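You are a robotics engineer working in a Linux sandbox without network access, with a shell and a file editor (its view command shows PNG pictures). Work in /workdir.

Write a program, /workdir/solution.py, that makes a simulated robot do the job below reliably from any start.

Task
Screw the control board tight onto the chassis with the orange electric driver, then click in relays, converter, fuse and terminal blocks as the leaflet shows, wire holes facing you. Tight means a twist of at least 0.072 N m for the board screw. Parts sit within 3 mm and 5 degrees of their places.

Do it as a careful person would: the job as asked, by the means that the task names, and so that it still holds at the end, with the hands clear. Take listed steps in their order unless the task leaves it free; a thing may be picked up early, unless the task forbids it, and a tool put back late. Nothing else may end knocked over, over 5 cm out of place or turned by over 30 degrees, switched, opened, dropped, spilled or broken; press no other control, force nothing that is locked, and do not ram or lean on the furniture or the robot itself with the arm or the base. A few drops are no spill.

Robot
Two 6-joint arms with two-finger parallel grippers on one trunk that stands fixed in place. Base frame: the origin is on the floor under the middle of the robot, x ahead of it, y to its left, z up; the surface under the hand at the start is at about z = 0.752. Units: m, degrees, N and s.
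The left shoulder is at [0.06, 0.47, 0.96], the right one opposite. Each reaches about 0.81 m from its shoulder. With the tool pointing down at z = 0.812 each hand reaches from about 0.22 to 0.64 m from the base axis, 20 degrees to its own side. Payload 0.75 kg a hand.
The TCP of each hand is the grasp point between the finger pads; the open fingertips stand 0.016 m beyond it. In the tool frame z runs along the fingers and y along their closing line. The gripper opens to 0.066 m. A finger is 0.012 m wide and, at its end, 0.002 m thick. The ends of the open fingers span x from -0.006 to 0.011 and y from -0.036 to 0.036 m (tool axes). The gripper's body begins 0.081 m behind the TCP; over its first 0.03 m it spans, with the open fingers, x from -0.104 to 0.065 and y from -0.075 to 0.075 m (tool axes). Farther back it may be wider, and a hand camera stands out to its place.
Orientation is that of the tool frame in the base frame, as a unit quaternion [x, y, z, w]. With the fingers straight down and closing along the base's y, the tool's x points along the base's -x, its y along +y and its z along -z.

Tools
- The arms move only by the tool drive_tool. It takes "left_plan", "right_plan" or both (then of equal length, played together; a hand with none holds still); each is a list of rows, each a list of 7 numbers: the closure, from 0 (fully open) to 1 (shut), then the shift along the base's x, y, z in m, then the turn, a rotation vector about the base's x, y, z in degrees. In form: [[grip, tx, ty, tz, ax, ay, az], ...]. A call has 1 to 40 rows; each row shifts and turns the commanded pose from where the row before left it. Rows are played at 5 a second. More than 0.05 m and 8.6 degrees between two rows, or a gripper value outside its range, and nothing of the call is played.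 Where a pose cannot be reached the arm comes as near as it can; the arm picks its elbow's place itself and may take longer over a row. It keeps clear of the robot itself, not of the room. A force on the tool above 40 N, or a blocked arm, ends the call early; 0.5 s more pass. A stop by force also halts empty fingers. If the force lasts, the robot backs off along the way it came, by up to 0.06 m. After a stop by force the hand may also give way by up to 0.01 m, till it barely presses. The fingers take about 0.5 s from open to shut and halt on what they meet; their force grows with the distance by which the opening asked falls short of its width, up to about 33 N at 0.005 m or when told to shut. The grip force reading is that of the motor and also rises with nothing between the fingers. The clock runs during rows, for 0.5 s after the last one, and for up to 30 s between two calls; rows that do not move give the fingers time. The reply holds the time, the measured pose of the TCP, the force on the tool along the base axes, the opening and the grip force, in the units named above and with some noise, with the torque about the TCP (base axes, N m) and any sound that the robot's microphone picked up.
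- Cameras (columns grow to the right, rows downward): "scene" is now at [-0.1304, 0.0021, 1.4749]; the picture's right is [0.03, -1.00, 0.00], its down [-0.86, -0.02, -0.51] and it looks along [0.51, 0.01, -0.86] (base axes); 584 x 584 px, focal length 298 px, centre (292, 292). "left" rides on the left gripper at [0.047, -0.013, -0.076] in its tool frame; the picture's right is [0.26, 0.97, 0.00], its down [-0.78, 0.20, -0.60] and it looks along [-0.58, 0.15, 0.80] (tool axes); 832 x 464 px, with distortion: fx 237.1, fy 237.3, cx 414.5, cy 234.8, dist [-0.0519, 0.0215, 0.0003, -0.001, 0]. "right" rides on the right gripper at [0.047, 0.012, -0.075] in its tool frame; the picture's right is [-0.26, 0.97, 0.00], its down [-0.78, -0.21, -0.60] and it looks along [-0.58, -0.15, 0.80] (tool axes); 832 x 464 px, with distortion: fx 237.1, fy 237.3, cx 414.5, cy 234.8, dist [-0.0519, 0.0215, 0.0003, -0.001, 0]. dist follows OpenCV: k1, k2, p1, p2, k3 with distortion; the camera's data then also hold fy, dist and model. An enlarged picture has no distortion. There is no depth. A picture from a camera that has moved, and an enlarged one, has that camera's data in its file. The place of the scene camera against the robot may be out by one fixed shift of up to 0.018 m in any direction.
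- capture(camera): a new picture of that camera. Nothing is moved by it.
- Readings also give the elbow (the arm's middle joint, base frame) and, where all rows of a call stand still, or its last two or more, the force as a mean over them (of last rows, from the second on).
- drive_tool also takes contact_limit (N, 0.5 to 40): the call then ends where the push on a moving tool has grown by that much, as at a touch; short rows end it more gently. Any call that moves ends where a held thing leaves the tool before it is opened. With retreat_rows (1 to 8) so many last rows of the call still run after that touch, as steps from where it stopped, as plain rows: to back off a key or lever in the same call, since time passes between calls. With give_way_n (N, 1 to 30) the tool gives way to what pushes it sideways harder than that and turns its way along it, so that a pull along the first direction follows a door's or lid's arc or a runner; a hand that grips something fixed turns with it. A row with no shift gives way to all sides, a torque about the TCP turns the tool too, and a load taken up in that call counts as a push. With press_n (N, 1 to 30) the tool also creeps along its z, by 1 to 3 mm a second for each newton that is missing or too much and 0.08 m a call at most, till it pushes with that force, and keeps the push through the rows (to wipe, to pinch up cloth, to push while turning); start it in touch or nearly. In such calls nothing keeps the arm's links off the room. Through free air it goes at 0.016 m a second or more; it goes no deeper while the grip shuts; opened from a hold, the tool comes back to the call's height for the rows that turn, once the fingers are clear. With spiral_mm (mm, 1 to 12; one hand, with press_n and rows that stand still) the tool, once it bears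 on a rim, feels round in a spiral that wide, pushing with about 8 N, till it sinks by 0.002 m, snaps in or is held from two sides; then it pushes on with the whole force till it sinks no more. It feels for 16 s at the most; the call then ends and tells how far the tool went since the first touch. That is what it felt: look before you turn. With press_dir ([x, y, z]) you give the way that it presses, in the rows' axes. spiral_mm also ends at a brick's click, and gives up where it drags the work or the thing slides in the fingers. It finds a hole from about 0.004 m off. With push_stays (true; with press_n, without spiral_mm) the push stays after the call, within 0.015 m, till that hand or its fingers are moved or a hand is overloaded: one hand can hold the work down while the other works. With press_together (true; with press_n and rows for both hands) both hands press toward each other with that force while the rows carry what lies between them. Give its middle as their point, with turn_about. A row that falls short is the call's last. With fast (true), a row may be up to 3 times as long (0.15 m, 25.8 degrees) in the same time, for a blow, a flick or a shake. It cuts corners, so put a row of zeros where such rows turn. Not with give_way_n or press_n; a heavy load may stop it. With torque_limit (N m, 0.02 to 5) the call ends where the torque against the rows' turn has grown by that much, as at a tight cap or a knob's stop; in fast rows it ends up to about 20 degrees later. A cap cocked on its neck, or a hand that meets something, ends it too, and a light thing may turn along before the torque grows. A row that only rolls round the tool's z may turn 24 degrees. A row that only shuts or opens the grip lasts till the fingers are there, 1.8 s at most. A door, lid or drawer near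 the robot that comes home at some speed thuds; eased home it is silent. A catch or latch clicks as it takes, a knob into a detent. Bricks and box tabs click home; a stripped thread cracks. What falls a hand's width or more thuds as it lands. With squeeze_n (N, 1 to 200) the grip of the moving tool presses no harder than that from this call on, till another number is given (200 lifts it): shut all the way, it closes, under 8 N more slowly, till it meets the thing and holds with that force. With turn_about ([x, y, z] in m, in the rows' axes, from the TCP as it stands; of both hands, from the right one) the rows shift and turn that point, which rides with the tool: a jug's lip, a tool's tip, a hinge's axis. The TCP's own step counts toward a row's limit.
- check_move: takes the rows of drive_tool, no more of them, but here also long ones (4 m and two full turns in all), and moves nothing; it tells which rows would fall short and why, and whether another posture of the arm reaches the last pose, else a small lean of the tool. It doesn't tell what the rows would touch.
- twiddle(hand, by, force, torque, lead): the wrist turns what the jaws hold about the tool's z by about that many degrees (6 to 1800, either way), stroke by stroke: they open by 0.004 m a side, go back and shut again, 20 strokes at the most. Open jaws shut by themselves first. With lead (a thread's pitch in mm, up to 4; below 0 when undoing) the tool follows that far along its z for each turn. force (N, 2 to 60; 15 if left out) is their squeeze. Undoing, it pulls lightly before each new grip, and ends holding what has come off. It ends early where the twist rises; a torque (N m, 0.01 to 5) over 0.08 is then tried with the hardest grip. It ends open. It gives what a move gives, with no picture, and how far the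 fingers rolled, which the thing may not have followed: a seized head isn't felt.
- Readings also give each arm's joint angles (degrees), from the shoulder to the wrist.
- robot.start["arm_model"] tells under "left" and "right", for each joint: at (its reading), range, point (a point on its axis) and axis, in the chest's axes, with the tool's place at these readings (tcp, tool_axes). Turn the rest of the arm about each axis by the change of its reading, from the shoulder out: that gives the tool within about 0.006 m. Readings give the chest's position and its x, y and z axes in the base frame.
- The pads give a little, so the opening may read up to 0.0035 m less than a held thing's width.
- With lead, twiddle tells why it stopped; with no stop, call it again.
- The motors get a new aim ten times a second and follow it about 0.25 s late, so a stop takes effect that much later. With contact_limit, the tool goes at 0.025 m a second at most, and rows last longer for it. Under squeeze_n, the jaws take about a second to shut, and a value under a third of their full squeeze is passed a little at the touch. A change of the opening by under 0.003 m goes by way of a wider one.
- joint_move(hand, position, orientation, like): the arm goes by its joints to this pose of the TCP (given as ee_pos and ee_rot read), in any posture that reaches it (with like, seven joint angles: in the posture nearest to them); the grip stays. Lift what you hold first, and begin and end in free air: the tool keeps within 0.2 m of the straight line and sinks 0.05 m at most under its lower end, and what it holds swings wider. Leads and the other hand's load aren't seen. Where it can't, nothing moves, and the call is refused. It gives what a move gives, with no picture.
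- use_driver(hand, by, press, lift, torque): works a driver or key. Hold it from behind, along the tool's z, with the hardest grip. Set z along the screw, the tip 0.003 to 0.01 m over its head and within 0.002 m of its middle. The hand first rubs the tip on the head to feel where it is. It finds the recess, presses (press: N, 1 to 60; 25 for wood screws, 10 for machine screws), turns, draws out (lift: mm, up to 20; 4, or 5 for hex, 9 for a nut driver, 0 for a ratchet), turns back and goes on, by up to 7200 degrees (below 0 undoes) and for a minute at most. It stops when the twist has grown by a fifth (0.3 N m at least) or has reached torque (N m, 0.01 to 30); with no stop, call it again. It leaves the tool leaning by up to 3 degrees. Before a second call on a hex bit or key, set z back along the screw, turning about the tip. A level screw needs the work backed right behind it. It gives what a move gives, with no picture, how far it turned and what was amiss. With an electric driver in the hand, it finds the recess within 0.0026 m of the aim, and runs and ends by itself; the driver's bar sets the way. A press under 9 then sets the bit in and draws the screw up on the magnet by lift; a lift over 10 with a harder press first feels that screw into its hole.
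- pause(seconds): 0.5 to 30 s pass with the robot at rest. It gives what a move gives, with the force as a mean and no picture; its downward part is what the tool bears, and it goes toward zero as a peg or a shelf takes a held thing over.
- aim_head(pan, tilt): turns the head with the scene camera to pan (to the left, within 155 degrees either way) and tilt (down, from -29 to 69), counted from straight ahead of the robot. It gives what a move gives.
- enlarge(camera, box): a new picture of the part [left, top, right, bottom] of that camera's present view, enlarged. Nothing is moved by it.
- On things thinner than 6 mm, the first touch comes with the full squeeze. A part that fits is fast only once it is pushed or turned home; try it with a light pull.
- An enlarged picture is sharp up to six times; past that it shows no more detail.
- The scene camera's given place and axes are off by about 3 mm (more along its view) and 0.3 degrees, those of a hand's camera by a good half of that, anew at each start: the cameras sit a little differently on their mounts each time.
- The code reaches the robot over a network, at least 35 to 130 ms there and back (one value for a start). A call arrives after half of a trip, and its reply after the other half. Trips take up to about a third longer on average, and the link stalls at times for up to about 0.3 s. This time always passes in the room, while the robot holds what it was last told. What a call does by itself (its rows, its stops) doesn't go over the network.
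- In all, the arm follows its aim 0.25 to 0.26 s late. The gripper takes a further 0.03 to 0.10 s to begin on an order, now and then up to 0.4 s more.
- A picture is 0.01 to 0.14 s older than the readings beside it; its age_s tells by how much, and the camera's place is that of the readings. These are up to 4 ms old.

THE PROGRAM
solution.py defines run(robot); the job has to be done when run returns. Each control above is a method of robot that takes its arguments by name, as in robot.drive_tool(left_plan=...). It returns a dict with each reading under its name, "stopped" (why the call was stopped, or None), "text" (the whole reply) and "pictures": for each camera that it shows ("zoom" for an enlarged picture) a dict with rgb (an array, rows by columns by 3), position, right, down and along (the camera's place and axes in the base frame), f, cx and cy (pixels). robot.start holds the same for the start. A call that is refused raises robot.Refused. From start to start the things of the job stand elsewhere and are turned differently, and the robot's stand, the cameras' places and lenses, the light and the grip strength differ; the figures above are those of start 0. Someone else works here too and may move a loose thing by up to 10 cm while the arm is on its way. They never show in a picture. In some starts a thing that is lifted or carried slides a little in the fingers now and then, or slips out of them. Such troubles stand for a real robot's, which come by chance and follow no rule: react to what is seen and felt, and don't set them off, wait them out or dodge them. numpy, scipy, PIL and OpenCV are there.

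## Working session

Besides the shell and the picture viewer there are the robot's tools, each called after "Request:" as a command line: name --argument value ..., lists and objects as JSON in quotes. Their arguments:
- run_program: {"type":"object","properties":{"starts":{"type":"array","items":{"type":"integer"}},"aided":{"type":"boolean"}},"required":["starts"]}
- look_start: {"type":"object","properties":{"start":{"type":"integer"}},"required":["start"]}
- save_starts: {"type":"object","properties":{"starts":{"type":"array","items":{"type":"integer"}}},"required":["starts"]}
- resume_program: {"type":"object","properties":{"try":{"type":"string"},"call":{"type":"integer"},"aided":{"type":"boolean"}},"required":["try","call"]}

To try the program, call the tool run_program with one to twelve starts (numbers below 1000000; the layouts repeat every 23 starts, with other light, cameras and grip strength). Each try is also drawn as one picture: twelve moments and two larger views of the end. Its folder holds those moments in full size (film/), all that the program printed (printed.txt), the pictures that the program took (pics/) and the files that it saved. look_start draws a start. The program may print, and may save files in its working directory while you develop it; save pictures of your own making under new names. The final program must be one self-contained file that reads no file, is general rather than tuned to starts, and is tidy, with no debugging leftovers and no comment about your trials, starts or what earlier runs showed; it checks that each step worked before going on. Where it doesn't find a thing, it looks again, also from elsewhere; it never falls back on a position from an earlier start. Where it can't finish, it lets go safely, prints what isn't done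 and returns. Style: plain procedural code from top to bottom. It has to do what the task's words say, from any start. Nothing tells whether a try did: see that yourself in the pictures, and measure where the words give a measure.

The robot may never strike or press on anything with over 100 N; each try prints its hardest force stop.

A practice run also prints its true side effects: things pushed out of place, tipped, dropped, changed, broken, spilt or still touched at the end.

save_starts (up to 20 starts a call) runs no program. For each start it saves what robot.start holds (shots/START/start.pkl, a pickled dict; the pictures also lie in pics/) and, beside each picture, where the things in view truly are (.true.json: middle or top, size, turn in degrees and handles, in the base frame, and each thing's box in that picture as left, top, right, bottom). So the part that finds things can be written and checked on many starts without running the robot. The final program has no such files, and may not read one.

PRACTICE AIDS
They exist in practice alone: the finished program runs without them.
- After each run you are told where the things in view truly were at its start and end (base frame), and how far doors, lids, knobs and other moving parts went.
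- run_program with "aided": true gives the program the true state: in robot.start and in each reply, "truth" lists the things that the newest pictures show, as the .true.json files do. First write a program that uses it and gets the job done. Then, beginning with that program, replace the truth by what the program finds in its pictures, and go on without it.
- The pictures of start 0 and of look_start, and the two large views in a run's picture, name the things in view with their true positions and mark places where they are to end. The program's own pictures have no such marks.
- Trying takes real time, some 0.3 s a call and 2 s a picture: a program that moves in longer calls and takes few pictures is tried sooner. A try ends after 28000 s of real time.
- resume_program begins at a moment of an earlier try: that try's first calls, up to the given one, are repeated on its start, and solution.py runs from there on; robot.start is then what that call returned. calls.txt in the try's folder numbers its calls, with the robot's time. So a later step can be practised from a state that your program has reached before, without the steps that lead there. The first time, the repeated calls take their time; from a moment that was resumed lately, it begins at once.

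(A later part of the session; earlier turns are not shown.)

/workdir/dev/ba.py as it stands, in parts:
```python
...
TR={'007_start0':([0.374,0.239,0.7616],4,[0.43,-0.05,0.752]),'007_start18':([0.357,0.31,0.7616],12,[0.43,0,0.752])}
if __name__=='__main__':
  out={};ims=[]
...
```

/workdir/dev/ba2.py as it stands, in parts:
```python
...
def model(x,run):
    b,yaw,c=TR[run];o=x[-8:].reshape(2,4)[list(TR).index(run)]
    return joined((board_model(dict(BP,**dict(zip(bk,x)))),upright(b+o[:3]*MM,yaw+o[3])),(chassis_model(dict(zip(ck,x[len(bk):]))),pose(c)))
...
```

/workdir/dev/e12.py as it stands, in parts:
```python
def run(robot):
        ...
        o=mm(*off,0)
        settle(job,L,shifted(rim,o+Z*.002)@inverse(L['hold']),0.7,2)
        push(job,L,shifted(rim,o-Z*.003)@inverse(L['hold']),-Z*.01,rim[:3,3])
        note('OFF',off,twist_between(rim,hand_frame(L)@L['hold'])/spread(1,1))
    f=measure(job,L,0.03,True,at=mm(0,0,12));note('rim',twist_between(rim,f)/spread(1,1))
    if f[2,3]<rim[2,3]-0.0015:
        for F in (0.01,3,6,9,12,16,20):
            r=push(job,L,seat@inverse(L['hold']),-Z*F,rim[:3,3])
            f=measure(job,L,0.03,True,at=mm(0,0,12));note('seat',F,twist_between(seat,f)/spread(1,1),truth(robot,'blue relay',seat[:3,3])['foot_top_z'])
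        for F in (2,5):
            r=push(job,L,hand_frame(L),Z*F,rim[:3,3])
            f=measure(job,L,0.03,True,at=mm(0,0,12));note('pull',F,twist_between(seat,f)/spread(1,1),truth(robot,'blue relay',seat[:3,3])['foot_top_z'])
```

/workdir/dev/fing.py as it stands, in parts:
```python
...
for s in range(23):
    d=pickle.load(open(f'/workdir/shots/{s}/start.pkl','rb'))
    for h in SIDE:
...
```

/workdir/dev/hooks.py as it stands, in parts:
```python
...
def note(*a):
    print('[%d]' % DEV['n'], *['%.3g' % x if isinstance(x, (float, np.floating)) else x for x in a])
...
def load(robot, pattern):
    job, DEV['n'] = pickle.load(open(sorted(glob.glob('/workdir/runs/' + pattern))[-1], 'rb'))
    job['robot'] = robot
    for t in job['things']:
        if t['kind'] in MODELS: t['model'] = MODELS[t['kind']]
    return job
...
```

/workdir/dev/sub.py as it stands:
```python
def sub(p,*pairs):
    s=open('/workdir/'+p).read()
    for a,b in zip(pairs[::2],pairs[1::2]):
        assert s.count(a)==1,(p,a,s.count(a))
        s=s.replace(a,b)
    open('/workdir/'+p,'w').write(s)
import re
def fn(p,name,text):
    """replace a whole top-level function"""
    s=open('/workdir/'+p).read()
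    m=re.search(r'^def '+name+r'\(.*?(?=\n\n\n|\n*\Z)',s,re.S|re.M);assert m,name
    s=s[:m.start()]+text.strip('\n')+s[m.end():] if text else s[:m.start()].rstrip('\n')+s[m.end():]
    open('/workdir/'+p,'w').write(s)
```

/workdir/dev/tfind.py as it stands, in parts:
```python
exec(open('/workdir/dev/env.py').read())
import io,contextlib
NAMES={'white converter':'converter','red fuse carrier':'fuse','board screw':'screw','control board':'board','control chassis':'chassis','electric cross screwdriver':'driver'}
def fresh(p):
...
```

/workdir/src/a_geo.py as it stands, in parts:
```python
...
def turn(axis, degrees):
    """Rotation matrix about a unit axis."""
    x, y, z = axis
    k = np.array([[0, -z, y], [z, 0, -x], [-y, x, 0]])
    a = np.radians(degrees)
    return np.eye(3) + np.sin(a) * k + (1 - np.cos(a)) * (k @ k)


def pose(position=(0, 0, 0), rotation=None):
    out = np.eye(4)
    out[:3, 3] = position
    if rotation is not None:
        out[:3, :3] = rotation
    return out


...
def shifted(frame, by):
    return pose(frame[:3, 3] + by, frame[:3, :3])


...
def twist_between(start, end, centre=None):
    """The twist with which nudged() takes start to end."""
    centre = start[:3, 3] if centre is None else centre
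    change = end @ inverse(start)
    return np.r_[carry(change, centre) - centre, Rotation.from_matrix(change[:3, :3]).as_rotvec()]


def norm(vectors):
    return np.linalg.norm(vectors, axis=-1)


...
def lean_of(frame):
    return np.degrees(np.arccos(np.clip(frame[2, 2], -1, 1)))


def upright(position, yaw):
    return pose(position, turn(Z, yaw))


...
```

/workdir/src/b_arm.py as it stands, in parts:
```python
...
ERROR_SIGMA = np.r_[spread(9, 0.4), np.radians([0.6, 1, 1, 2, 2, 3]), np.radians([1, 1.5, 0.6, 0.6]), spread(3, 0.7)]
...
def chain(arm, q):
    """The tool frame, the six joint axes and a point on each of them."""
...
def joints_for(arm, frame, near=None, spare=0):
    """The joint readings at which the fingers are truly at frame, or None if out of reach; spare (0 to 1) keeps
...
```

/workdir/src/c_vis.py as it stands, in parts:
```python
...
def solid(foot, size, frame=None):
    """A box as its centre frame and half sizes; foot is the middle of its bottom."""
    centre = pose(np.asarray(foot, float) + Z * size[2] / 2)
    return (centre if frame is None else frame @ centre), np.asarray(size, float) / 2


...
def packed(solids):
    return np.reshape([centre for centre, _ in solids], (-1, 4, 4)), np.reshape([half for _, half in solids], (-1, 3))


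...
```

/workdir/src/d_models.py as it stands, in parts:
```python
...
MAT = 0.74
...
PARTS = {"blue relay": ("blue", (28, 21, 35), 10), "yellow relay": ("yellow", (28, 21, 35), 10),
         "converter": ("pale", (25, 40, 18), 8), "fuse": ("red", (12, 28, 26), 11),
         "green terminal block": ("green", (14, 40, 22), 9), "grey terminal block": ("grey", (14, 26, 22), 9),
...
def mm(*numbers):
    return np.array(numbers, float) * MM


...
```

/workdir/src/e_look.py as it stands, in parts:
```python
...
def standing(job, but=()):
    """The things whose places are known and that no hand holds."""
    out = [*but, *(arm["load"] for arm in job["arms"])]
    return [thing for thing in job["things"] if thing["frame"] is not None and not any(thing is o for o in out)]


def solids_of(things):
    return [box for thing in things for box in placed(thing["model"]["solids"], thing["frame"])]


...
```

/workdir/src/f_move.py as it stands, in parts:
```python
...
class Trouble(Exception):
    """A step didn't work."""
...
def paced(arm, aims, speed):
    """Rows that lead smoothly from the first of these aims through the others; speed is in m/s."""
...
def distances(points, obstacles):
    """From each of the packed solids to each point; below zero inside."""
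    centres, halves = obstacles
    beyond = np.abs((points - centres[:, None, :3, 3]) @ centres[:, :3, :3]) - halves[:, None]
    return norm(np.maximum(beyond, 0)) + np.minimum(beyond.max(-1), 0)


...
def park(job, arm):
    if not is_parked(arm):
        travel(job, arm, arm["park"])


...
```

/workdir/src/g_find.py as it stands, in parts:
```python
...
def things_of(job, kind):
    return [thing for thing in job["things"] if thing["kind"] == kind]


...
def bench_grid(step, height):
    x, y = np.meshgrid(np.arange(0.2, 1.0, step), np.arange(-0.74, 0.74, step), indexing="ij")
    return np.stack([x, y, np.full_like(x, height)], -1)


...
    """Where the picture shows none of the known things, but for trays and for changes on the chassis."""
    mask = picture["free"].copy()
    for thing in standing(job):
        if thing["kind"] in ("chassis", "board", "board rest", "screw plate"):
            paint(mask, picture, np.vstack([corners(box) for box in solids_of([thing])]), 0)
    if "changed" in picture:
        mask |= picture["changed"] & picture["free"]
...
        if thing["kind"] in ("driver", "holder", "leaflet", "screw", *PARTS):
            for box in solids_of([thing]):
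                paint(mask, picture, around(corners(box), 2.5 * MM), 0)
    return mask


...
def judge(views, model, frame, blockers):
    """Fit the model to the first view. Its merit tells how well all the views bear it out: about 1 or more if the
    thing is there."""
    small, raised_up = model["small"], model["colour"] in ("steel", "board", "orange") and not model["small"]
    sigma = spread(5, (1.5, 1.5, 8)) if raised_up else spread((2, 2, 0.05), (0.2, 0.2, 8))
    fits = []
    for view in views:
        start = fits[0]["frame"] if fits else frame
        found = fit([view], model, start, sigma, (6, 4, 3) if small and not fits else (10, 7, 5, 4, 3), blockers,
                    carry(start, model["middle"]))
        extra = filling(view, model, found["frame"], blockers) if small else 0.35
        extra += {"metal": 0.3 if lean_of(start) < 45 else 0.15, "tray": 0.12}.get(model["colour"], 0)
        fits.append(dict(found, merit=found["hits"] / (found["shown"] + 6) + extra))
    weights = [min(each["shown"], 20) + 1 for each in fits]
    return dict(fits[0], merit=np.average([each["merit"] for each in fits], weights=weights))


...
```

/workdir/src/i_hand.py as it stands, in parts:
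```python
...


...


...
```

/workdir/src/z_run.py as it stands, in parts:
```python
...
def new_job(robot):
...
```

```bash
        spots = [other for other in likely_spots(job, pictures[0], model, [thing]) if norm(other - spot) < 0.035]
        for other in [spot] + spots[:2]:
            found = match_near(job, pictures, model, other, blockers)
            note("  other", found["merit"], found["merit"] and twist_between(thing["frame"], found["frame"], spot) / spread(1, 1))  # DEV
            if found["merit"] > best["merit"] + 0.12:
                best, thing["marks"] = found, np.zeros(2)
    for picture in pictures: sketch(job, picture, model, best["frame"], blockers)  # DEV
    if best["merit"] < 0.8:
        job["misses"].append((thing["kind"], spot))
        thing["frame"] = None
        raise Trouble("the " + thing["kind"] + " isn't where it was seen")
    thing["frame"] = best["frame"]
    for picture in pictures if thing["kind"] in PARTS else ():
        read_marks(job, picture, thing)
    return pictures[0]


def find_front(job, thing):
    """Look at a terminal block's long sides till it is clear which one has the wire holes."""
    middle, blockers = middle_of(thing), blockers_for(job, [thing])
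    for arm in sorted(job["arms"], key=lambda arm: norm(arm["shoulder"] - middle)):
        for front in (thing["frame"][:3, 0], -thing["frame"][:3, 0]):
            def suits(q):
                eye = (hand_frame(arm, q) @ arm["mount"])[:3, 3]
                return unit(eye - middle) @ front > 0.45 and sees(arm, q, around(middle + front * 0.007, 0.006), blockers)

            q = viewpoint(job, arm, middle, 0.18, (40, 52, 30), sorted(range(-135, 136, 15), key=abs), suits)
            if q is not None and thing["marks"][0] < 0.6:
                travel(job, arm, q)
                look_closely(job, arm, thing)
    if thing["marks"][0] < 0.3:
        raise Trouble("the wire holes of the " + thing["kind"] + " aren't to be seen")


def close_on(job, arm, thing, grip, width):
    """Shut the fingers on the thing and check that they hold it."""
    set_opening(job, arm, 0)
    hold = inverse(hand_frame(arm)) @ thing["frame"]
    note("opening", arm["opening"] * 1000, width * 1000, twist_between(inverse(grip), hold, PAD) / spread(1, 1))  # DEV
    if not -6 * MM < arm["opening"] - width < 2 * MM:
        set_opening(job, arm, opening_for(max(width, arm["opening"])))
        glide(job, arm, backed_off(thing["kind"], hand_frame(arm)), learn=False)
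        raise Trouble("the fingers didn't close on the " + thing["kind"] + " as they should")
    arm["hold"] = nudged(inverse(grip), twist_between(inverse(grip), hold, PAD) * [1, 0, 1, 0, 1, 0], PAD)
    arm["load"], arm["width"] = thing, width


def take(job, plan):
    """Go to the thing, look at it, grip and lift it. Returns False, with an empty hand, if it lies otherwise than
    the plan has it."""
    thing, arm, grip, kind = plan["thing"], plan["arm"], plan["grip"], plan["thing"]["kind"]
    planned = thing["frame"] @ grip
    near = joints_for(arm, planned)
    travel(job, arm, joints_for(arm, backed_off(kind, planned), near), opening_for(plan["width"]))
    make_room(job, arm, near)
    sight(job, arm)
    picture = look_closely(job, arm, thing)
    change = twist_between(planned, thing["frame"] @ grip)
    if norm(change[:3]) > 0.012 or norm(change[3:]) > np.radians(12):
        return False
    thing["tried"].append(planned)
    glide(job, arm, backed_off(kind, thing["frame"] @ grip, 0.4))
    model, point, blockers = thing["model"], carry(thing["frame"] @ grip, PAD), blockers_for(job, [thing])
    pictures = [picture, hand_picture(job, arm, around(middle_of(thing), model["radius"] + 0.005))]
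    found = fit(pictures, model, thing["frame"], spread(2, (1, 1, 2)), (10, 7, 5, 3), blockers, point)
    last = fit(pictures[1:], model, found["frame"], spread(0.3, 0.3), (4, 3), blockers, point)
    note("near", found["hits"], found["share"], last["share"], twist_between(thing["frame"], found["frame"], point) / spread(1, 1))  # DEV
    sketch(job, pictures[1], model, last["frame"], blockers)  # DEV
    if last["share"] < 0.2 and last["shown"] > 15:
        return False
    thing["frame"] = last["frame"]
    if thing["home"] is None:
        thing["home"] = thing["frame"]
    if point[2] - lowest_point(model, thing["frame"]) < 0.009:
        settle(job, arm, shifted(thing["frame"] @ grip, Z * 0.004), 1.3 * MM)
        push(job, arm, thing["frame"] @ grip, 0.3)
    else:
        settle(job, arm, thing["frame"] @ grip, 1.3 * MM)
    close_on(job, arm, thing, grip, plan["width"])
    glide(job, arm, shifted(thing["frame"] @ grip, Z * (0.08 if kind == "driver" else 0.035)), learn=False)
    return True


def make_room(job, arm, q):
    """Send the other arm away if it is close to this posture."""
    other = other_arm(job, arm)
    if not other["load"] and clearance(arm, q, present_shape(arm), packed(arm_solids(other))) < 0.02:
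        park(job, other)


def load_frame(arm):
    return hand_frame(arm) @ arm["hold"]


def hand_for(arm, frame, above=0.0):
    """The hand's frame that has its load at this frame, or so much above it."""
    return shifted(frame, Z * above) @ inverse(arm["hold"])


def measure_load(job, arm, watcher=None, tip=False):
    """See how the load truly sits in the hand; with tip, from its lower end alone. Returns its frame."""
    thing, model = arm["load"], arm["load"]["model"]
    point = carry(load_frame(arm), Z * 0.015 if tip else model["middle"])
    room = around(point, 0.03 if tip else model["radius"] + 0.008)
    pictures = [pin_down(job, scene_picture(job, room), point)]
    pictures += [pin_down(job, hand_picture(job, watcher, room, 1100), point)] if watcher else []
    pictures += [] if tip and watcher else [hand_picture(job, arm, room)]
    to_hand = inverse(hand_frame(arm))
    views = [dict(picture, frame=to_hand @ picture["frame"]) for picture in pictures]
    blockers = placed(blockers_for(job, [thing]), to_hand)
    swing = min(0.02 / model["radius"], 1)
    found = search(views, model, arm["hold"], spread((1.2, 0.8, 1.2), np.array([2, 3, 2]) * swing ** 0.5), blockers, PAD)
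    if found["share"] < 0.7:
        wide = search(views, model, arm["hold"], spread((4, 0.8, 4), (1, 14 * swing ** 0.5, 1)), blockers, PAD, 6)
        found = wide if wide["hits"] > 1.2 * found["hits"] + 3 else found
    note("load", found["hits"], found["share"], twist_between(arm["hold"], found["frame"], PAD) / spread(1, 1), "tip", (found["frame"] - arm["hold"])[:3, 3] * 1000)  # DEV
    for view in views: sketch(job, view, model, found["frame"], blockers)  # DEV
    if found["hits"] > 10 and found["share"] > 0.3:
        arm["hold"] = found["frame"]
    return load_frame(arm)


def watch(job, arm, hand, point):
    """Bring the other hand's camera to bear on the point at which this one will work; returns that arm or None."""
    other, kind = other_arm(job, arm), arm["load"]["kind"]
    postures = [joints_for(arm, frame, arm["q"]) for frame in (hand, backed_off(kind, hand))]
    busy = [box for q in postures if q is not None for box in arm_solids(arm, q)]
    blockers = blockers_for(job, [arm["load"]]) + placed(gripper_solids(arm), hand)
    shape, points = hand_shape(other, 0.066), around(point + Z * 0.008, 0.006)

    def suits(q):
        return clearance(other, q, shape, packed(busy)) > 0.025 and sees(other, q, points, blockers)

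    eye = (hand_frame(other) @ other["mount"])[:3, 3]
    if norm(eye - point) > 0.27 or unit(eye - point)[2] > 0.7 or other["opening"] < 0.06 or not suits(other["q"]):
        q = viewpoint(job, other, point, 0.2, (30, 40, 22, 52), suits=suits)
        if q is None:
            park(job, other)
            return None
        travel(job, other, q)
        sight(job, other)
    return other


def bring_over(job, arm, seats, depth=0.0, watched=True):
    """Carry the load to just over the easiest of the seats, which lie so deep under their mouth, and measure it there.
    Returns that seat and the arm that looks on."""
    thing = arm["load"]
    room, grip = room_for(job, thing), inverse(arm["hold"])
    cost, seat = best_seat(room, arm, grip, arm["width"], [shifted(seat, Z * 0.004) for seat in seats])
    seat = shifted(seat, -Z * 0.004)
    if cost >= OUT_OF_REACH:
        reachable = [seat for seat in seats if joints_for(arm, seat @ grip) is not None and len(seats) < 3]
        seat = min(reachable, key=lambda seat: strain(joints_for(arm, seat @ grip)), default=None)
    q = None if seat is None else joints_for(arm, hand_for(arm, seat, depth + 0.022), joints_for(arm, seat @ grip))
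    if q is None:
        raise Trouble("the " + thing["kind"] + " doesn't sit well in the hand")
    travel(job, arm, q)
    watcher = watch(job, arm, seat @ grip, seat[:3, 3] + Z * depth) if watched else None
    if not thing["model"]["small"]:
        sight(job, arm)
        measure_load(job, arm, watcher)
    glide(job, arm, hand_for(arm, seat, depth + 0.008))
    sight(job, arm)
    before = load_frame(arm)
    if norm(twist_between(before, measure_load(job, arm, watcher, thing["kind"] == "driver")) / spread(3, 5)) > 1:
        glide(job, arm, hand_for(arm, seat, depth + 0.008))
        measure_load(job, arm, watcher, thing["kind"] == "driver")
    save(job, "over " + thing["kind"])  # DEV
    return seat, watcher


def feel_in(job, arm, watcher, mouth, slack):
    """Dab the load at a hole, each time where that most likely is, till it sinks in."""
    steps = np.arange(-3, 3.01, 0.2) * MM
    offsets = np.array([(x, y, 0) for x in steps for y in steps])
    apart = norm(offsets[:, None] - offsets)
    chance = (1 + (norm(offsets) / MM) ** 2) ** -2.0
    for dab in range(18):
        target = shifted(mouth, offsets[(np.exp(-apart ** 2 / (slack ** 2 + 0.5 * MM ** 2)) @ chance).argmax()])
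        if dab % 3 == 2:
            glide(job, arm, hand_for(arm, target, 0.007))
            measure_load(job, arm, watcher, arm["load"]["kind"] == "driver")
        settle(job, arm, hand_for(arm, target, 0.003), 1.5 * MM)
        push(job, arm, hand_for(arm, target, -1.5 * MM), 1.2)
        tip = (load_frame(arm) - mouth)[:3, 3]
        note("dab", dab, (target - mouth)[:2, 3] * 1000, tip * 1000)  # DEV
        if tip[2] < -1.0 * MM:
            push(job, arm, hand_for(arm, shifted(mouth, tip * [0.5, 0.5, 0]), -4 * MM), 1.5)
            note("deeper", (load_frame(arm) - mouth)[:3, 3] * 1000)  # DEV
            if (load_frame(arm) - mouth)[2, 3] < -2.3 * MM:
                return
        chance *= 1 - 0.8 * np.exp(-(norm((offsets - tip)[:, :2]) / slack) ** 2)
    raise Trouble("the " + arm["load"]["kind"] + " doesn't go in")


def let_go(job, arm, wide=True):
    """Open the fingers and draw the hand back; returns what it held."""
    thing, hand = arm["load"], hand_frame(arm)
    thing["frame"], arm["load"] = load_frame(arm), None
    set_opening(job, arm, opening_for(arm["width"], wide))
    ways_out = [backed_off(thing["kind"], hand), shifted(hand, -0.05 * hand[:3, 2]), backed_off(thing["kind"], hand, 0.5)]
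    reachable = [frame for frame in ways_out if line_joints(arm, arm["q"], frame)]
    glide(job, arm, (reachable + ways_out)[0], 0.07, learn=False)
    return thing


def put_down(job, arm, frames):
    seat, _ = bring_over(job, arm, frames, watched=False)
    make_room(job, arm, arm["q"])
    push(job, arm, hand_for(arm, seat, -MM), 0.8, 2)
    let_go(job, arm)


def fetch(job, kind, seats):
    """Get a loose thing of this kind into a hand that can bring it to one of the seats; returns that arm."""
    for _ in range(7):
        if not loose_things(job, kind):
            hunt(job, kind)
        things = loose_things(job, kind)
        if "terminal" in kind and things[0]["marks"][0] < 0.6:
            find_front(job, things[0])
        plan = plan_fetch(job, things, seats)
        if take(job, plan):
            if plan["stop"] is None:
                return plan["arm"]
            put_down(job, plan["arm"], [plan["stop"]])
            plan["thing"]["tried"] = []
    raise Trouble("the " + kind + " doesn't come into a hand the right way")
E
cat > src/j_steps.py <<'E'


# ------------------------------------------------------------------ the steps of the job

def see_seated(job, thing, seat, sigma):
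    """Look at a thing that the hand has just left; returns how far it lies from its seat, as a twist."""
    model, blockers = thing["model"], blockers_for(job, [thing])
    point = carry(seat, model["middle"])
    room = around(point, model["radius"] + 0.008)
    near = [arm for arm in job["arms"] if norm(hand_frame(arm)[:3, 3] - point) < 0.3]
    pictures = [scene_picture(job, room)] + [hand_picture(job, arm, room, 900) for arm in near]
    pictures = [pin_down(job, picture, point) for picture in pictures]
    found = search(pictures, model, seat, sigma, blockers, point)
    note("seated", thing["kind"], found["hits"], found["share"], twist_between(seat, found["frame"], point) / spread(1, 1))  # DEV
    for picture in pictures: sketch(job, picture, model, found["frame"], blockers)  # DEV
    if found["share"] < 0.33:
        thing["frame"] = None
        raise Trouble("the " + thing["kind"] + " isn't where the hand left it")
    thing["frame"] = found["frame"]
    return twist_between(seat, found["frame"], point)


def seat_board(job):
    seat = things_of(job, "chassis")[0]["frame"] @ pose(mm(0, 0, 19.8))
    arm = fetch(job, "board", [seat])
    seat, watcher = bring_over(job, arm, [seat], 0.008)
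    for _ in range(5):
        settle(job, arm, hand_for(arm, seat, 0.012), MM)
        push(job, arm, hand_for(arm, seat), 2, 2)
        if norm(twist_between(seat, measure_load(job, arm, watcher)) / spread(2, 1.2)) < 1:
            break
        glide(job, arm, hand_for(arm, seat, 0.016), learn=False)
        measure_load(job, arm, watcher)
    else:
        raise Trouble("the board doesn't go over its pins")
    board = let_go(job, arm)
    if norm(see_seated(job, board, seat, spread(1.5, 1)) / spread(1.6, 1)) > 1:
        raise Trouble("the board doesn't lie flat on its posts")
    board["seat"] = "chassis"


def on_board(job, x, y, z):
    return things_of(job, "board")[0]["frame"] @ pose(mm(x, y, z))


def all_round(frame, step):
    return [frame @ upright(0 * Z, yaw) for yaw in range(0, 360, step)]


def set_screw(job, hole):
    """Stand a screw in a hole of the board."""
    seats = all_round(on_board(job, *hole, -7), 30)
    arm = fetch(job, "screw", seats)
    seat, watcher = bring_over(job, arm, seats, 0.007)
    for _ in range(3):
        feel_in(job, arm, watcher, shifted(seat, Z * 0.007), 0.6 * MM)
        push(job, arm, hand_for(arm, seat), 0.5)
        if (load_frame(arm) - seat)[2, 3] < 2.5 * MM:
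            break
    else:
        raise Trouble("the screw doesn't go down its hole")
    screw = let_go(job, arm)
    miss = see_seated(job, screw, shifted(seat, -Z * 4 * MM), spread((0.7, 0.7, 2), 2))
    if norm(miss[:2]) > 2 * MM or miss[2] > 7 * MM:
        raise Trouble("the screw doesn't stand in its hole")
    screw["seat"] = hole


def driver_seats(job, hole):
    return all_round(on_board(job, *hole, 3), 10)


def take_driver(job, tasks):
    """Take the driver by the grip that suits most of the tasks, each of which is a list of seats."""
    for _ in range(4):
        if not loose_things(job, "driver"):
            hunt(job, "driver")
        driver = things_of(job, "driver")[0]
        room = room_for(job, driver)

        def onward(way):
            efforts = np.array([best_seat(room, way["arm"], way["grip"], way["width"], seats)[0] for seats in tasks])
            height = 0.195 if efforts.max() > 6 else 0.165
            return np.minimum(efforts, 8).sum() + abs(carry(way["grip"], PAD)[2] - height) / 0.03

        plan = cheapest(ways_to_take(job, driver), onward)
        if plan is None:
            break
        note("driver plan", plan["arm"]["name"], plan["cost"], carry(plan["grip"], PAD), 180 - lean_of(plan["grip"]), [round(best_seat(room, plan["arm"], plan["grip"], plan["width"], seats)[0], 1) for seats in tasks])  # DEV
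        if take(job, plan):
            return plan["arm"]
    raise Trouble("no hand can get at the driver")


def plan_hand_over(job, giver, seats):
    """Where the driver is held out, and the other hand's grip on it that reaches one of the seats."""
    taker, driver, width = other_arm(job, giver), giver["load"], giver["width"]
    room, best = room_for(job, driver), None
    ways = [{"cost": best_seat(room, taker, grip, width, seats)[0], "grip": grip} for grip, _ in grips_for("driver", np.eye(4))]
    ways.sort(key=lambda way: way["cost"])
    for x in (0.28, 0.36, 0.44):
        for place in all_round(pose((x, 0, MAT + 0.07)), 15):
            giving = effort(room, giver, hand_for(giver, place), 0.066)
            if giving < (best["cost"] if best else OUT_OF_REACH):
                solids = arm_solids(dict(giver, opening=0.066), joints_for(giver, hand_for(giver, place)))
                beside = room_for(job, driver, [(centre, half + 5 * MM) for centre, half in solids])
                way = cheapest(ways, lambda way: giving + effort(beside, taker, place @ way["grip"], 0.066),
                               best["cost"] if best else OUT_OF_REACH)
                best = dict(way, place=place) if way else best
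    if best is None:
        raise Trouble("the hands can't pass the driver on")
    note("hand over", best["cost"], best["place"][:3, 3], yaw_of(best["place"]), carry(best["grip"], PAD), best["grip"][:3, 2])  # DEV
    return best["place"], best["grip"]


def hand_over(job, giver, seats):
    taker, driver = other_arm(job, giver), giver["load"]
    place, grip = plan_hand_over(job, giver, seats)
    park(job, taker)
    travel(job, giver, joints_for(giver, hand_for(giver, place)))
    measure_load(job, giver)
    settle(job, giver, hand_for(giver, place), 2 * MM)
    travel(job, taker, joints_for(taker, backed_off("driver", place @ grip), joints_for(taker, place @ grip)))
    sight(job, taker)
    picture = hand_picture(job, taker, around(carry(place, driver["model"]["middle"]), 0.09))
    found = search([picture], driver["model"], load_frame(giver), spread(2, 0.7), centre=carry(place @ grip, PAD))
    note("offered", found["hits"], found["share"], twist_between(load_frame(giver), found["frame"], carry(place @ grip, PAD)) / spread(1, 1))  # DEV
    sketch(job, picture, driver["model"], found["frame"])  # DEV
    driver["frame"] = found["frame"] if found["share"] > 0.5 else load_frame(giver)
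    settle(job, taker, driver["frame"] @ grip, 1.5 * MM)
    close_on(job, taker, driver, grip, giver["width"])
    let_go(job, giver)
    park(job, giver)
    measure_load(job, taker)
    return taker


def driver_hand(job, tasks):
    """The arm that holds the driver so that it reaches the first of the tasks."""
    arm = next((arm for arm in job["arms"] if arm["load"]), None) or take_driver(job, tasks)
    room = room_for(job, arm["load"])
    if best_seat(room, arm, inverse(arm["hold"]), arm["width"], tasks[0])[0] > 9:
        arm = hand_over(job, arm, tasks[0])
    return arm


def drive(job, arm, seat):
    """Press the driver on the screw, which makes it run, till the screw is down and twists back. Returns the twist."""
    board = seat[2, 3] - 0.003
    push(job, arm, hand_for(arm, seat, 2.5 * MM), 3, 0)
    heights, twists = [load_frame(arm)[2, 3] - board], [0.0]
    for _ in range(26):
        reply = push(job, arm, hand_for(arm, seat, heights[-1] - 3.3 * MM), 7, 0)
        heights.append(load_frame(arm)[2, 3] - board)
        twists.append(reply[arm["name"] + "_ft_torque"][2])
        note("drive", heights[-1] * 1000, reply[arm["name"] + "_ft_torque"])  # DEV
        twist = max(twists[-2:]) - max(np.median(twists[:-1]), 0)
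        if twist > 0.13 and heights[-1] < 2.3 * MM and heights[-2] - heights[-1] < 0.3 * MM:
            return twist
        if len(heights) > 5 and heights[-6] - heights[-1] < 0.5 * MM or heights[-1] < -2 * MM:
            break
    return 0.0


def tighten(job, hole):
    screws = [screw for screw in things_of(job, "screw") if not screw["tight"]]
    screws.sort(key=lambda screw: screw["seat"] != hole)
    tasks = [driver_seats(job, screw["seat"]) for screw in screws]
    arm = driver_hand(job, tasks)
    seat, watcher = bring_over(job, arm, tasks[0], 0.007)
    for _ in range(4):
        settle(job, arm, hand_for(arm, seat, 0.009), 0.8 * MM)
        twist = drive(job, arm, seat)
        glide(job, arm, shifted(hand_frame(arm), Z * 0.016), learn=False)
        if twist:
            print("The screw at", hole, "is tight: it twists back with", round(twist, 2), "N m.")
            screws[0]["tight"], screws[0]["frame"] = True, on_board(job, *hole, -16)
            return
        measure_load(job, arm, watcher)
        measure_load(job, arm, watcher, True)
    raise Trouble("the screw doesn't get tight")


def return_driver(job):
    home = things_of(job, "driver")[0]["home"]
    seats = [upright(carry(home, Z * 0.05) - Z * 0.05, yaw_of(home))]
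    arm = driver_hand(job, [seats])
    seat, _ = bring_over(job, arm, seats, 0.064, watched=False)
    feel_in(job, arm, None, shifted(seat, Z * 0.063), 1.5 * MM)
    glide(job, arm, hand_for(arm, seat, 0.05), learn=False)
    if (load_frame(arm) - seat)[2, 3] > 0.056:
        raise Trouble("the driver doesn't go down its holder")
    glide(job, arm, hand_for(arm, seat, -MM), learn=False)
    driver = let_go(job, arm)
    if norm(see_seated(job, driver, seat, spread(3, 1.5)) / spread(15, 15)) > 1:
        raise Trouble("the driver doesn't stand in its holder")


def click_in(job, kind, x, y):
    seats = all_round(on_board(job, x, y, 2), 360 if "terminal" in kind else 180)
    depth = (PARTS[kind][2] - 2) * MM
    arm = fetch(job, kind, seats)
    seat, watcher = bring_over(job, arm, seats, depth)
    job["heard"] = ""
    for _ in range(3):
        feel_in(job, arm, watcher, shifted(seat, Z * depth), 1.2 * MM)
        for force in (7, 12, 18, 24):
            clicked = "snap" in job["heard"]
            push(job, arm, hand_for(arm, seat), force, 2)
            if clicked:
                break
        push(job, arm, hand_for(arm, seat), 2)
        if "snap" in job["heard"]:
            break
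    else:
        raise Trouble("the " + kind + " doesn't click in")
    part = let_go(job, arm, False)
    if norm(see_seated(job, part, seat, spread(1, 2)) / spread(2, 4)) > 1:
        raise Trouble("the " + kind + " doesn't sit home")
    part["seat"] = (x, y)
E
cat > src/z_run.py <<'E'


# ------------------------------------------------------------------ the job

def new_job(robot):
    start = robot.start
    job = {"robot": robot, "arms": [new_arm("left", 1, start), new_arm("right", -1, start)], "gains": None,
           "heard": "", "misses": []}
    take_readings(job, start)
    for arm in job["arms"]:
        shot = start["pictures"][arm["name"]]
        arm["view"] = as_picture(shot, given_frame(shot))
        arm["mount"] = arm["given mount"] = inverse(chain(arm, arm["q"])[0]) @ given_frame(shot)
        arm["aim"] = arm["q"] - lag(arm, arm["q"], 0)
        arm["park"] = joints_for(arm, pointing(arm, arm["shoulder"] + [0.2, 0.14 * arm["side"], 0.13], 10))
    lowest = min(hand_frame(arm)[2, 3] for arm in job["arms"])
    unseen = {"solids": [solid(0 * Z, (3, 3, min(lowest - 0.05, 0.98)))]}
    counts = {"screw": 4, "blue relay": 2, "yellow relay": 2}
    job["things"] = [new_thing("bench", np.eye(4), unseen)]
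    job["things"] += [new_thing(kind) for kind in MODELS for _ in range(counts.get(kind, 1))]
    return job


def look_round(job):
    """Move the arms out of the way and find the things on the bench."""
    for arm in job["arms"]:
        park(job, arm)
    for pan, tilt in ((0, 50), (8, 44), (-8, 56)):
        job["robot"].aim_head(pan=pan, tilt=tilt)
        shot = job["robot"].capture(camera="scene")["pictures"]["scene"]
        job["scene"] = as_picture(shot, given_frame(shot))
        job["tiles"] = bench_tiles(job["scene"])
        job["things"] = [new_thing("bench", np.eye(4), {"solids": [solid(0 * Z, (3, 3, MAT))]})] + [
            new_thing(thing["kind"]) for thing in job["things"][1:]]
        survey(job)
        if all(loose_things(job, kind) for kind in ("chassis", "holder")):
            return
    raise Trouble("the chassis or the driver's holder isn't to be seen")


def calibrate(job, arm):
    """Learn how the hand truly lies against its readings, by looking at the chassis from several sides."""
    point = things_of(job, "chassis")[0]["frame"][:3, 3] + Y * 0.03 * arm["side"]
    park(job, other_arm(job, arm))
    mounted, sightings = False, 0
    for slope, spin, reach in ((60, 0, 0.26), (45, 45, 0.22), (45, -45, 0.22), (75, 0, 0.2), (40, 0, 0.3),
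                               (50, 25, 0.26), (50, -25, 0.26), (35, 10, 0.2)):
        q = viewpoint(job, arm, point, reach, (slope, slope - 15), (spin,)) if sightings < 4 else None
        if q is not None:
            travel(job, arm, q)
            fingers = carry(hand_frame(arm), around(Z * 0.005, 0.05))
            mounted = mounted or learn_mount(arm, [hand_picture(job, arm), hand_picture(job, arm, fingers)])
            sightings += mounted and sight(job, arm)
    if sightings < 2:
        raise Trouble("the " + arm["name"] + " hand's camera doesn't make out the chassis")


def put_away(job, arm):
    """Put what the hand holds in a safe place."""
    thing = arm["load"]
    if thing["kind"] == "driver":
        return_driver(job)
    elif thing["kind"] == "board":
        put_down(job, arm, [thing["home"]])
    else:
        measure_load(job, arm)
        room = room_for(job, thing)
        sides = [stops for stops in stops_for(job, thing)
                 if stops and best_seat(room, arm, inverse(arm["hold"]), arm["width"], stops)[0] < OUT_OF_REACH]
        put_down(job, arm, (sides + [[thing["home"]]])[0])


def lift_clear(job, arm):
    """Raise a hand that is close to the things on the bench."""
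    for _ in range(3):
        goal = shifted(hand_frame(arm), Z * 0.028)
        if clearance(arm, arm["q"], present_shape(arm), obstacles_for(job)) < 0.012 and line_joints(arm, arm["q"], goal):
            glide(job, arm, goal, learn=False)


def tidy_up(job):
    """After a step has gone wrong: empty the hands and look at the bench anew."""
    for arm in job["arms"]:
        lift_clear(job, arm)
    for arm in job["arms"]:
        if arm["load"]:
            put_away(job, arm)
    if "tiles" in job:
        survey(job)


def attempt(job, name, step, *details):
    """Do a step, and again from a fresh look if it goes wrong; tells whether it is done."""
    for tries in range(6):
        try:
            if tries:
                tidy_up(job)
            step(job, *details)
            return True
        except (Trouble, job["robot"].Refused) as trouble:
            print("While trying to", name + ":", trouble)
            save(job, "trouble")  # DEV
    return False


def stand_down(job):
    """Leave both hands empty and clear of the work."""
    for arm in sorted(job["arms"], key=lambda arm: not arm["load"]) * 2:
        try:
            lift_clear(job, arm)
            if arm["load"]:
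                put_away(job, arm)
            park(job, arm)
        except (Trouble, job["robot"].Refused) as trouble:
            print("While clearing the", arm["name"], "hand:", trouble)


def steps_of(job):
    steps = [("find the things", look_round)]
    steps += [("calibrate the " + arm["name"] + " hand", calibrate, arm) for arm in job["arms"][::-1]]
    steps += [("seat the board", seat_board)]
    steps += [(f"set a screw at {hole}", set_screw, hole) for hole in SCREW_HOLES]
    steps += [(f"tighten the screw at {hole}", tighten, hole) for hole in SCREW_HOLES[::-1]]
    steps += [("put the driver back", return_driver)]
    return steps + [(f"click in the {kind} at {x, y}", click_in, kind, x, y) for kind, x, y in SOCKETS]


def run(robot):
    job = new_job(robot)
    steps = steps_of(job)
    while steps and attempt(job, *steps[0]):
        steps.pop(0)
    stand_down(job)
    print("Not done: " + "; ".join(step[0] for step in steps) if steps else "The control unit is put together.")
E
python3 - <<'E'
import sys;sys.path.insert(0,'/workdir/dev')
from sub import *
sub('src/g_find.py','def unexplained(job, picture):','def unexplained(job, picture, but):','''    for thing in standing(job):
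        if thing["kind"] in ("driver",''','''    for thing in standing(job, but):
        if thing["kind"] in ("driver",''','def likely_spots(job, picture, model):','def likely_spots(job, picture, model, but=()):','sample(unexplained(job, picture), pixels)','sample(unexplained(job, picture, but), pixels)')
E
cat > dev/full.py <<'E'

import traceback, json
def run(robot):
    real = sys.stdout
    robot = begin(robot)
    cfg = json.load(open('/workdir/dev/cfg.json'))
    if robot.start['t'] > 0: job = load(robot, cfg['resume'])
    else: job = new_job(robot); job['at'] = 0
    steps = steps_of(job)[:cfg.get('upto', 99)]
    try:
        if robot.start['t'] > 0 and cfg.get('tidy'): tidy_up(job)
        while job['at'] < len(steps):
            note('STEP', job['at'], steps[job['at']][0])
            if not attempt(job, *steps[job['at']]): break
            job['at'] += 1; save(job, 'step%02d' % job['at'])
        stand_down(job)
    except Exception:
        traceback.print_exc(file=sys.stdout); save(job, 'crash')
    save(job, 'end')
    sys.stdout = real
    print('done', job['at'], 'of', len(steps))
    print(''.join([l for l in open('out.txt') if l.startswith(('While', 'Traceback'))][:8]))
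E
echo '{}' > dev/cfg.json
./build.sh dev/full.py && (python3 dev/tfind.py runs/010_start{1,2,6,11}/pano.pkl & python3 dev/tfind.py runs/010_start{12,17,23,44}/pano.pkl; wait)
```

```text
010_start12 | [ 0.24 -0.74] | [0.95 0.51] | 5.3s | [ 8.1  3.2 -0. ]
010_start17 | [ 0.28 -0.6 ] | [0.98 0.7 ] | 6.4s | [ 3.2 -3.8 -0. ] | relay tray [4.  0.4 0. ] yaw 0 lean 0/0 [0. 0.] | screw [100.9  31.1   4. ] yaw 0 lean 0/0 [0. 0.] | screw [ -8.5 485.2  -6.3] yaw 0 lean 82/0 [0. 0.]
010_start23 | [ 0.23 -0.7 ] | [0.93 0.6 ] | 5.1s | [-2.8 -1.8 -0. ] | relay tray [4. 2. 0.] yaw -1 lean 0/0 [0. 0.] | screw [  11.4 -120.9   -0. ] yaw 0 lean 0/0 [0. 0.]
010_start44 | [ 0.23 -0.74] | [0.93 0.5 ] | 5.5s | [ 0.  -5.3 -0. ] | yellow relay [4.8 0.1 0.5] yaw 1 lean 0/0 [0. 1.] | screw [-4.5  1.6 -0. ] yaw 0 lean 0/0 [0. 0.]
010_start1 | [ 0.34 -0.66] | [1.   0.65] | 5.7s | [ 8.  -1.6 -0. ]
010_start2 | [ 0.23 -0.56] | [0.93 0.74] | 5.9s | [-1.3 -5.8  0. ] | yellow relay [0.3 1.1 0.5] yaw 4 lean 0/0 [0.69 1.  ] | screw [102.4  45.    3. ] yaw 0 lean 0/81 [0. 0.] | screw [ 2.1 -3.5  0.7] yaw 0 lean 82/81 [0. 0.]
010_start6 | [ 0.34 -0.71] | [1.  0.6] | 5.9s | [ 1.4 -4.2 -0. ] | fuse [-1.5 -0.2  1. ] yaw 2 lean 90/0 [0.5 1. ]
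010_start11 | [ 0.28 -0.55] | [1.   0.74] | 6.8s | [ 2.1  2.  -0. ] | terminal tray [ 3.8 -1.2  0. ] yaw -0 lean 0/0 [0. 0.] | blue relay [ 3.7  2.5 -3.5] yaw -0 lean 0/0 [1. 1.] | yellow relay [ 2.9  3.  -3.5] yaw 0 lean 0/0 [0.78 1.  ] | screw [-1.5 -0.8 -0. ] yaw 0 lean 0/13 [0. 0.]
```

```bash
cd /workdir && python3 - <<'E'
import sys;sys.path.insert(0,'/workdir/dev')
from sub import *
sub('src/g_find.py','''extra += {"metal": 0.3 if lean_of(start) < 45 else 0.15, "tray": 0.12}.get(model["colour"], 0)''',
 '''extra += {"metal": 0.15, "tray": 0.12}.get(model["colour"], 0) + 0.12 * (small and lean_of(start) < 45)''')
E
cat > dev/mock.py <<'E'
"""whole job on a kinematic stand-in, vision stubbed: checks reach, routes and plans"""
exec(open('/workdir/dev/env.py').read())
import io,contextlib,traceback
NAMES={'white converter':'converter','red fuse carrier':'fuse','board screw':'screw','control board':'board','control chassis':'chassis','electric cross screwdriver':'driver'}
class Mock:
    class Refused(Exception): pass
    def __init__(s,start): s.start=start;s.r={'t':0};s.rows=0;s.calls=0
def truth_of(s):
    T={}
    for c in ['scene','left','right']:
        for t in json.load(open(f'/workdir/shots/{s}/pics/000_{c}.true.json'))['things']:
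            if 'centre' in t: T[t['name'],tuple(t['centre'])]=t
    return list(T.values())
def make(s):
    robot=Mock(pickle.load(open(f'/workdir/shots/{s}/start.pkl','rb')));job=new_job(robot);rng=np.random.default_rng(s+int(os.environ.get('SEED',0))*100)
    job['things'][0]['model']={'solids':[solid(0*Z,(3,3,MAT))]}
    for t in truth_of(s):
        k=NAMES.get(t['name'],t['name'])
        L=[x for x in things_of(job,k) if x['frame'] is None]
        if not L: continue
        z={'board':.7616,'chassis':.752,'driver':.746}.get(k,t['foot_top_z'][0])
        f=upright([*t['centre'][:2],z],t['yaw']+90)
        if k=='screw' and t['tilt']>45: f=upright([*t['centre'][:2],z+.004],rng.uniform(0,360))@pose(rotation=turn(Y,82))@pose(-Z*.012)
        L[0]['frame']=f;L[0]['marks']=np.ones(2)
    c,d=things_of(job,'chassis')[0],things_of(job,'driver')[0]
    if c['frame'] is None: c['frame']=pose(d['frame'][:3,3]+mm(-141,288,6))
    d['frame']=pose(c['frame'][:3,3]+mm(145.5,-288,-6))
    things_of(job,'holder')[0]['frame']=pose(d['frame'][:3,3]+mm(0,-43,-6))
    things_of(job,'leaflet')[0]['frame']=pose(c['frame'][:3,3]+mm(255,40,-12))
    things_of(job,'board rest')[0]['frame']=shifted(things_of(job,'board')[0]['frame'],-Z*.0216)
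    for i,x in enumerate(things_of(job,'screw')):
        if x['frame'] is None: x['frame']=upright(c['frame'][:3,3]+mm(-150+35*i,-420,-8),rng.uniform(0,360))@pose(rotation=turn(Y,82))@pose(-Z*.012)
    g=bench_grid(.004,MAT+.003);job['bench']=np.uint8((g[...,0]>c['frame'][0,3]-.2)&(np.abs(g[...,1]-c['frame'][1,3])<.65))
    job['bare']=np.uint8(np.min([distances(g.reshape(-1,3),packed([b]))[0] for b in solids_of(standing(job)[1:])],0).reshape(g.shape[:2])>.004)
    for a in job['arms']:
        a['error']=rng.normal(size=len(ERROR_SIGMA))*ERROR_SIGMA*.6;a['q']=a['park'].copy();a['aim']=a['q'].copy();a['in step']=True
    return job
WORST=[]
def play(job,arm,aims,grips=None,**o):
    r=job['robot'];r.rows+=len(aims);r.calls+=1
    for a in aims:
        st=twist_between(chain(arm,arm['aim'])[0],chain(arm,a)[0]);assert norm(st[:3])<.05 and np.degrees(norm(st[3:]))<8.6,st
        arm['aim']=np.array(a)
    if grips: arm['grip']=grips[-1]
    arm['q']=arm['aim'].copy();arm['opening']=arm['width'] if arm['grip']==1 else (1-arm['grip'])*.066
    job['heard']='snap'
    return {'stopped':None}
def lag(a,q,w): return np.zeros(6)
def push(job,arm,goal,force,rest=1):
    q=joints_for(arm,goal,arm['q'])
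    if q is None: raise Trouble('push reach')
    return play(job,arm,paced(arm,[arm['aim'],q],.02)+[q]*2)
def drive(job,arm,seat): push(job,arm,hand_for(arm,seat),3);note('drive q',arm['name'],arm['q']);return .4
def sight(job,arm): return True
def survey(job):
    for a in job['arms']: park(job,a)
def look_closely(job,arm,thing): return None
def hand_picture(*a,**k): return None
def fit(p,m,f,*a,**k): return {'frame':f,'share':1,'hits':99,'shown':99}
search=fit
def measure_load(job,arm,*a,**k): return load_frame(arm)
def see_seated(job,thing,seat,sigma): thing['frame']=seat;return np.zeros(6)
def save(*a): pass
_close=close_on
def close_on(job,arm,thing,grip,width): arm['width']=width;_close(job,arm,thing,grip,width)
_watch=watch
def watch(job,arm,*a):
    w=_watch(job,arm,*a)
    if w is None: print('While: no watcher',arm['load']['kind'])
    return w
if __name__=='__main__':
  for s in map(int,sys.argv[1:]):
    job=make(s);o=io.StringIO();t0=time.time();steps=steps_of(job)[3:]
    with contextlib.redirect_stdout(o):
        try:
            for st in steps:
                note('STEP',st[0],time.time()-t0)
                try: st[1](job,*st[2:])
                except Trouble as e: print('While',st[0],e);tidy_up(job)
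            stand_down(job)
        except Exception: print('While crash',traceback.format_exc()[-500:].replace('\n','|'))
    L=o.getvalue().split('\n');open('/tmp/mock_%d.txt'%s,'w').write(o.getvalue())
    costs=[(float(l.split('cost ')[1].split()[0]),l.split('plan ')[1].split(' [')[0]) for l in L if '] plan ' in l]
    print(s,things_of(job,'chassis')[0]['frame'][:2,3],'cpu %.0f sim %.0f'%(time.time()-t0,job['robot'].rows*.2+job['robot'].calls*.65),'stops',sum('] plan ' in l and 'stop None' not in l for l in L),'over',sum('hand over' in l for l in L),[c for c in costs if c[0]>6],*[l[5:] for l in L if l.startswith('While')],sep=' | ',flush=True)
E
(python3 dev/mock.py 0 1 & python3 dev/mock.py 9 2; wait)
```

```text
9 | [0.48 0.1 ] | cpu 4 sim 114 | stops | 0 | over | 0 | [] |  set a screw at (-63, -100) no hand can get at the screw |  crash all last):|  File "/workdir/dev/mock.py", line 78, in <module>|    try: st[1](job,*st[2:])|         ~~~~~^^^^^^^^^^^^^|  File "/workdir/src/j_steps.py", line 168, in tighten|    tasks = [driver_seats(job, screw["seat"]) for screw in screws]|             ~~~~~~~~~~~~^^^^^^^^^^^^^^^^^^^^|  File "/workdir/src/j_steps.py", line 70, in driver_seats|    return all_round(on_board(job, *hole, 3), 10)|                     ~~~~~~~~^^^^^^^^^^^^^^^|TypeError: Value after * must be an iterable, not NoneType|
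2 | [0.43 0.1 ] | cpu 11 sim 539 | stops | 0 | over | 0 | []
0 | [ 0.43 -0.05] | cpu 16 sim 570 | stops | 1 | over | 0 | []
1 | [0.53 0.  ] | cpu 15 sim 557 | stops | 2 | over | 0 | [] | : no watcher yellow relay |  click in the blue relay at (48.3, -56.3) no hand can get at the blue relay
```

```bash
cd /workdir && grep -e plan -e "drive q" /tmp/mock_2.txt | cut -c1-200; sed -i 's/if not screw\["tight"\]\]/if screw["seat"] and not screw["tight"]]/' src/j_steps.py; (python3 dev/mock.py 3 4 5 6 7 8 9 10 11 12 & python3 dev/mock.py 13 14 15 16 17 18 19 20 21 22; wait) | cut -c1-400 | sort -n
```

```text
[0] plan board [0.35 0.36 0.76] left cost 0.00551 pitch 0 width 0.0344 stop None
[0] plan screw [ 0.26 -0.01  0.75] left cost 0.01 pitch 0 width 0.009 stop None
[0] plan screw [ 0.39 -0.28  0.74] right cost 4.79 pitch 29.5 width 0.009 stop None
[0] plan screw [ 0.57 -0.07  0.75] right cost 0.705 pitch 30 width 0.009 stop None
[0] plan screw [ 0.39 -0.32  0.74] right cost 1.86 pitch 22 width 0.009 stop None
[0] driver plan right 8.42 [0.  0.  0.2] 95 [np.float64(1.1), np.float64(1.1), np.float64(3.0), np.float64(1.1)]
[0] drive q right [ 53.67  27.46 119.13  -7.5  -62.68   3.24]
[0] drive q right [ 45.    36.67  99.53  -6.64 -52.2    3.62]
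[0] drive q right [ 66.67  50.99  69.26  11.08 -36.86 -10.52]
[0] drive q right [ 58.89  67.02  36.62  25.34 -21.64 -25.64]
[0] plan blue relay [0.57 0.47 0.76] left cost 0.0151 pitch 0 width 0.028 stop None
[0] plan yellow relay [0.51 0.41 0.76] left cost 0.0117 pitch 0 width 0.028 stop None
[0] plan yellow relay [0.57 0.25 0.76] left cost 0.0586 pitch 7.5 width 0.028 stop None
[0] plan blue relay [ 0.6  -0.    0.76] left cost 1.15 pitch 37.5 width 0.028 stop None
[0] plan converter [0.42 0.64 0.75] left cost 0.305 pitch 0 width 0.04 stop None
[0] plan fuse [0.6  0.17 0.75] left cost 0.842 pitch 15 width 0.012 stop None
[0] plan green terminal block [ 0.3  -0.38  0.75] right cost 2.54 pitch 37.5 width 0.014 stop None
[0] plan grey terminal block [ 0.3  -0.05  0.75] left cost 0.553 pitch 0 width 0.026 stop None
[0] plan orange terminal block [ 0.36 -0.11  0.75] right cost 1.09 pitch 15 width 0.014 stop None
3 | [0.48 0.  ] | cpu 16 sim 535 | stops | 1 | over | 0 | []
4 | [ 0.43 -0.05] | cpu 15 sim 487 | stops | 0 | over | 0 | [] |  click in the blue relay at (48.3, -56.3) no hand can get at the blue relay
5 | [0.48 0.  ] | cpu 15 sim 510 | stops | 2 | over | 0 | [] |  click in the fuse at (-1.8, -55.3) no hand can get at the fuse |  crash g_find.py", line 220, in find_kind|    for spot in likely_spots(job, picture, model)[:18 if model["small"] else 5]:|                ~~~~~~~~~~~~^^^^^^^^^^^^^^^^^^^^^|  File "/workdir/src/g_find.py", line 96, in likely_spots|    pixels = project(picture, grid)|  Fi
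6 | [ 0.53 -0.05] | cpu 19 sim 641 | stops | 3 | over | 0 | [] | : no watcher yellow relay
7 | [0.43 0.05] | cpu 16 sim 585 | stops | 1 | over | 0 | []
8 | [ 0.43 -0.05] | cpu 17 sim 541 | stops | 1 | over | 0 | [] |  click in the blue relay at (48.3, -56.3) no hand can get at the blue relay
9 | [0.48 0.1 ] | cpu 10 sim 198 | stops | 0 | over | 1 | [] |  set a screw at (-63, -100) no hand can get at the screw |  crash Traceback (most recent call last):|  File "/workdir/dev/mock.py", line 78, in <module>|    try: st[1](job,*st[2:])|         ~~~~~^^^^^^^^^^^^^|  File "/workdir/src/j_steps.py", line 169, in tighten|    arm = driver_hand(job, tasks)|  File "/workdir/src/j_steps.py", line 
10 | [0.48 0.  ] | cpu 6 sim 186 | stops | 0 | over | 0 | [] |  set a screw at (-63, -100) no hand can get at the screw |  crash Traceback (most recent call last):|  File "/workdir/dev/mock.py", line 78, in <module>|    try: st[1](job,*st[2:])|         ~~~~~^^^^^^^^^^^^^|  File "/workdir/src/j_steps.py", line 169, in tighten|    arm = driver_hand(job, tasks)|  File "/workdir/src/j_steps.py", line 
11 | [0.48 0.1 ] | cpu 10 sim 174 | stops | 1 | over | 1 | [] |  set a screw at (63, -100) no hand can get at the screw |  set a screw at (-63, -100) no hand can get at the screw |  crash Traceback (most recent call last):|  File "/workdir/dev/mock.py", line 78, in <module>|    try: st[1](job,*st[2:])|         ~~~~~^^^^^^^^^^^^^|  File "/workdir/src/j_steps.py", line 169, in tighten|    arm = driv
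12 | [ 0.43 -0.15] | cpu 18 sim 567 | stops | 2 | over | 0 | [] |  click in the yellow relay at (48.3, -19) no hand can get at the yellow relay
13 | [0.43 0.1 ] | cpu 15 sim 549 | stops | 0 | over | 0 | []
14 | [ 0.43 -0.05] | cpu 16 sim 545 | stops | 1 | over | 0 | [] | : no watcher yellow relay
15 | [0.48 0.  ] | cpu 18 sim 519 | stops | 2 | over | 0 | [] |  click in the fuse at (-1.8, -55.3) no hand can get at the fuse
16 | [0.48 0.  ] | cpu 14 sim 528 | stops | 1 | over | 0 | [] |  click in the fuse at (-1.8, -55.3) no hand can get at the fuse
17 | [0.48 0.05] | cpu 7 sim 158 | stops | 1 | over | 0 | [] |  set a screw at (63, -100) no hand can get at the screw |  set a screw at (-63, -100) no hand can get at the screw |  crash Traceback (most recent call last):|  File "/workdir/dev/mock.py", line 78, in <module>|    try: st[1](job,*st[2:])|         ~~~~~^^^^^^^^^^^^^|  File "/workdir/src/j_steps.py", line 169, in tighten|    arm = drive
18 | [0.43 0.  ] | cpu 16 sim 523 | stops | 1 | over | 0 | [] |  click in the fuse at (-1.8, -55.3) no hand can get at the fuse
19 | [0.48 0.1 ] | cpu 19 sim 617 | stops | 1 | over | 2 | []
20 | [0.48 0.  ] | cpu 7 sim 181 | stops | 0 | over | 0 | [] |  set a screw at (-63, -100) no hand can get at the screw |  crash Traceback (most recent call last):|  File "/workdir/dev/mock.py", line 78, in <module>|    try: st[1](job,*st[2:])|         ~~~~~^^^^^^^^^^^^^|  File "/workdir/src/j_steps.py", line 169, in tighten|    arm = driver_hand(job, tasks)|  File "/workdir/src/j_steps.py", line 
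21 | [ 0.43 -0.15] | cpu 16 sim 529 | stops | 1 | over | 0 | [] |  click in the blue relay at (48.3, -56.3) no hand can get at the blue relay
22 | [0.48 0.  ] | cpu 13 sim 479 | stops | 1 | over | 0 | [] |  click in the blue relay at (48.3, -56.3) no hand can get at the blue relay |  click in the green terminal block at (-57, 48) no hand can get at the green terminal block
```

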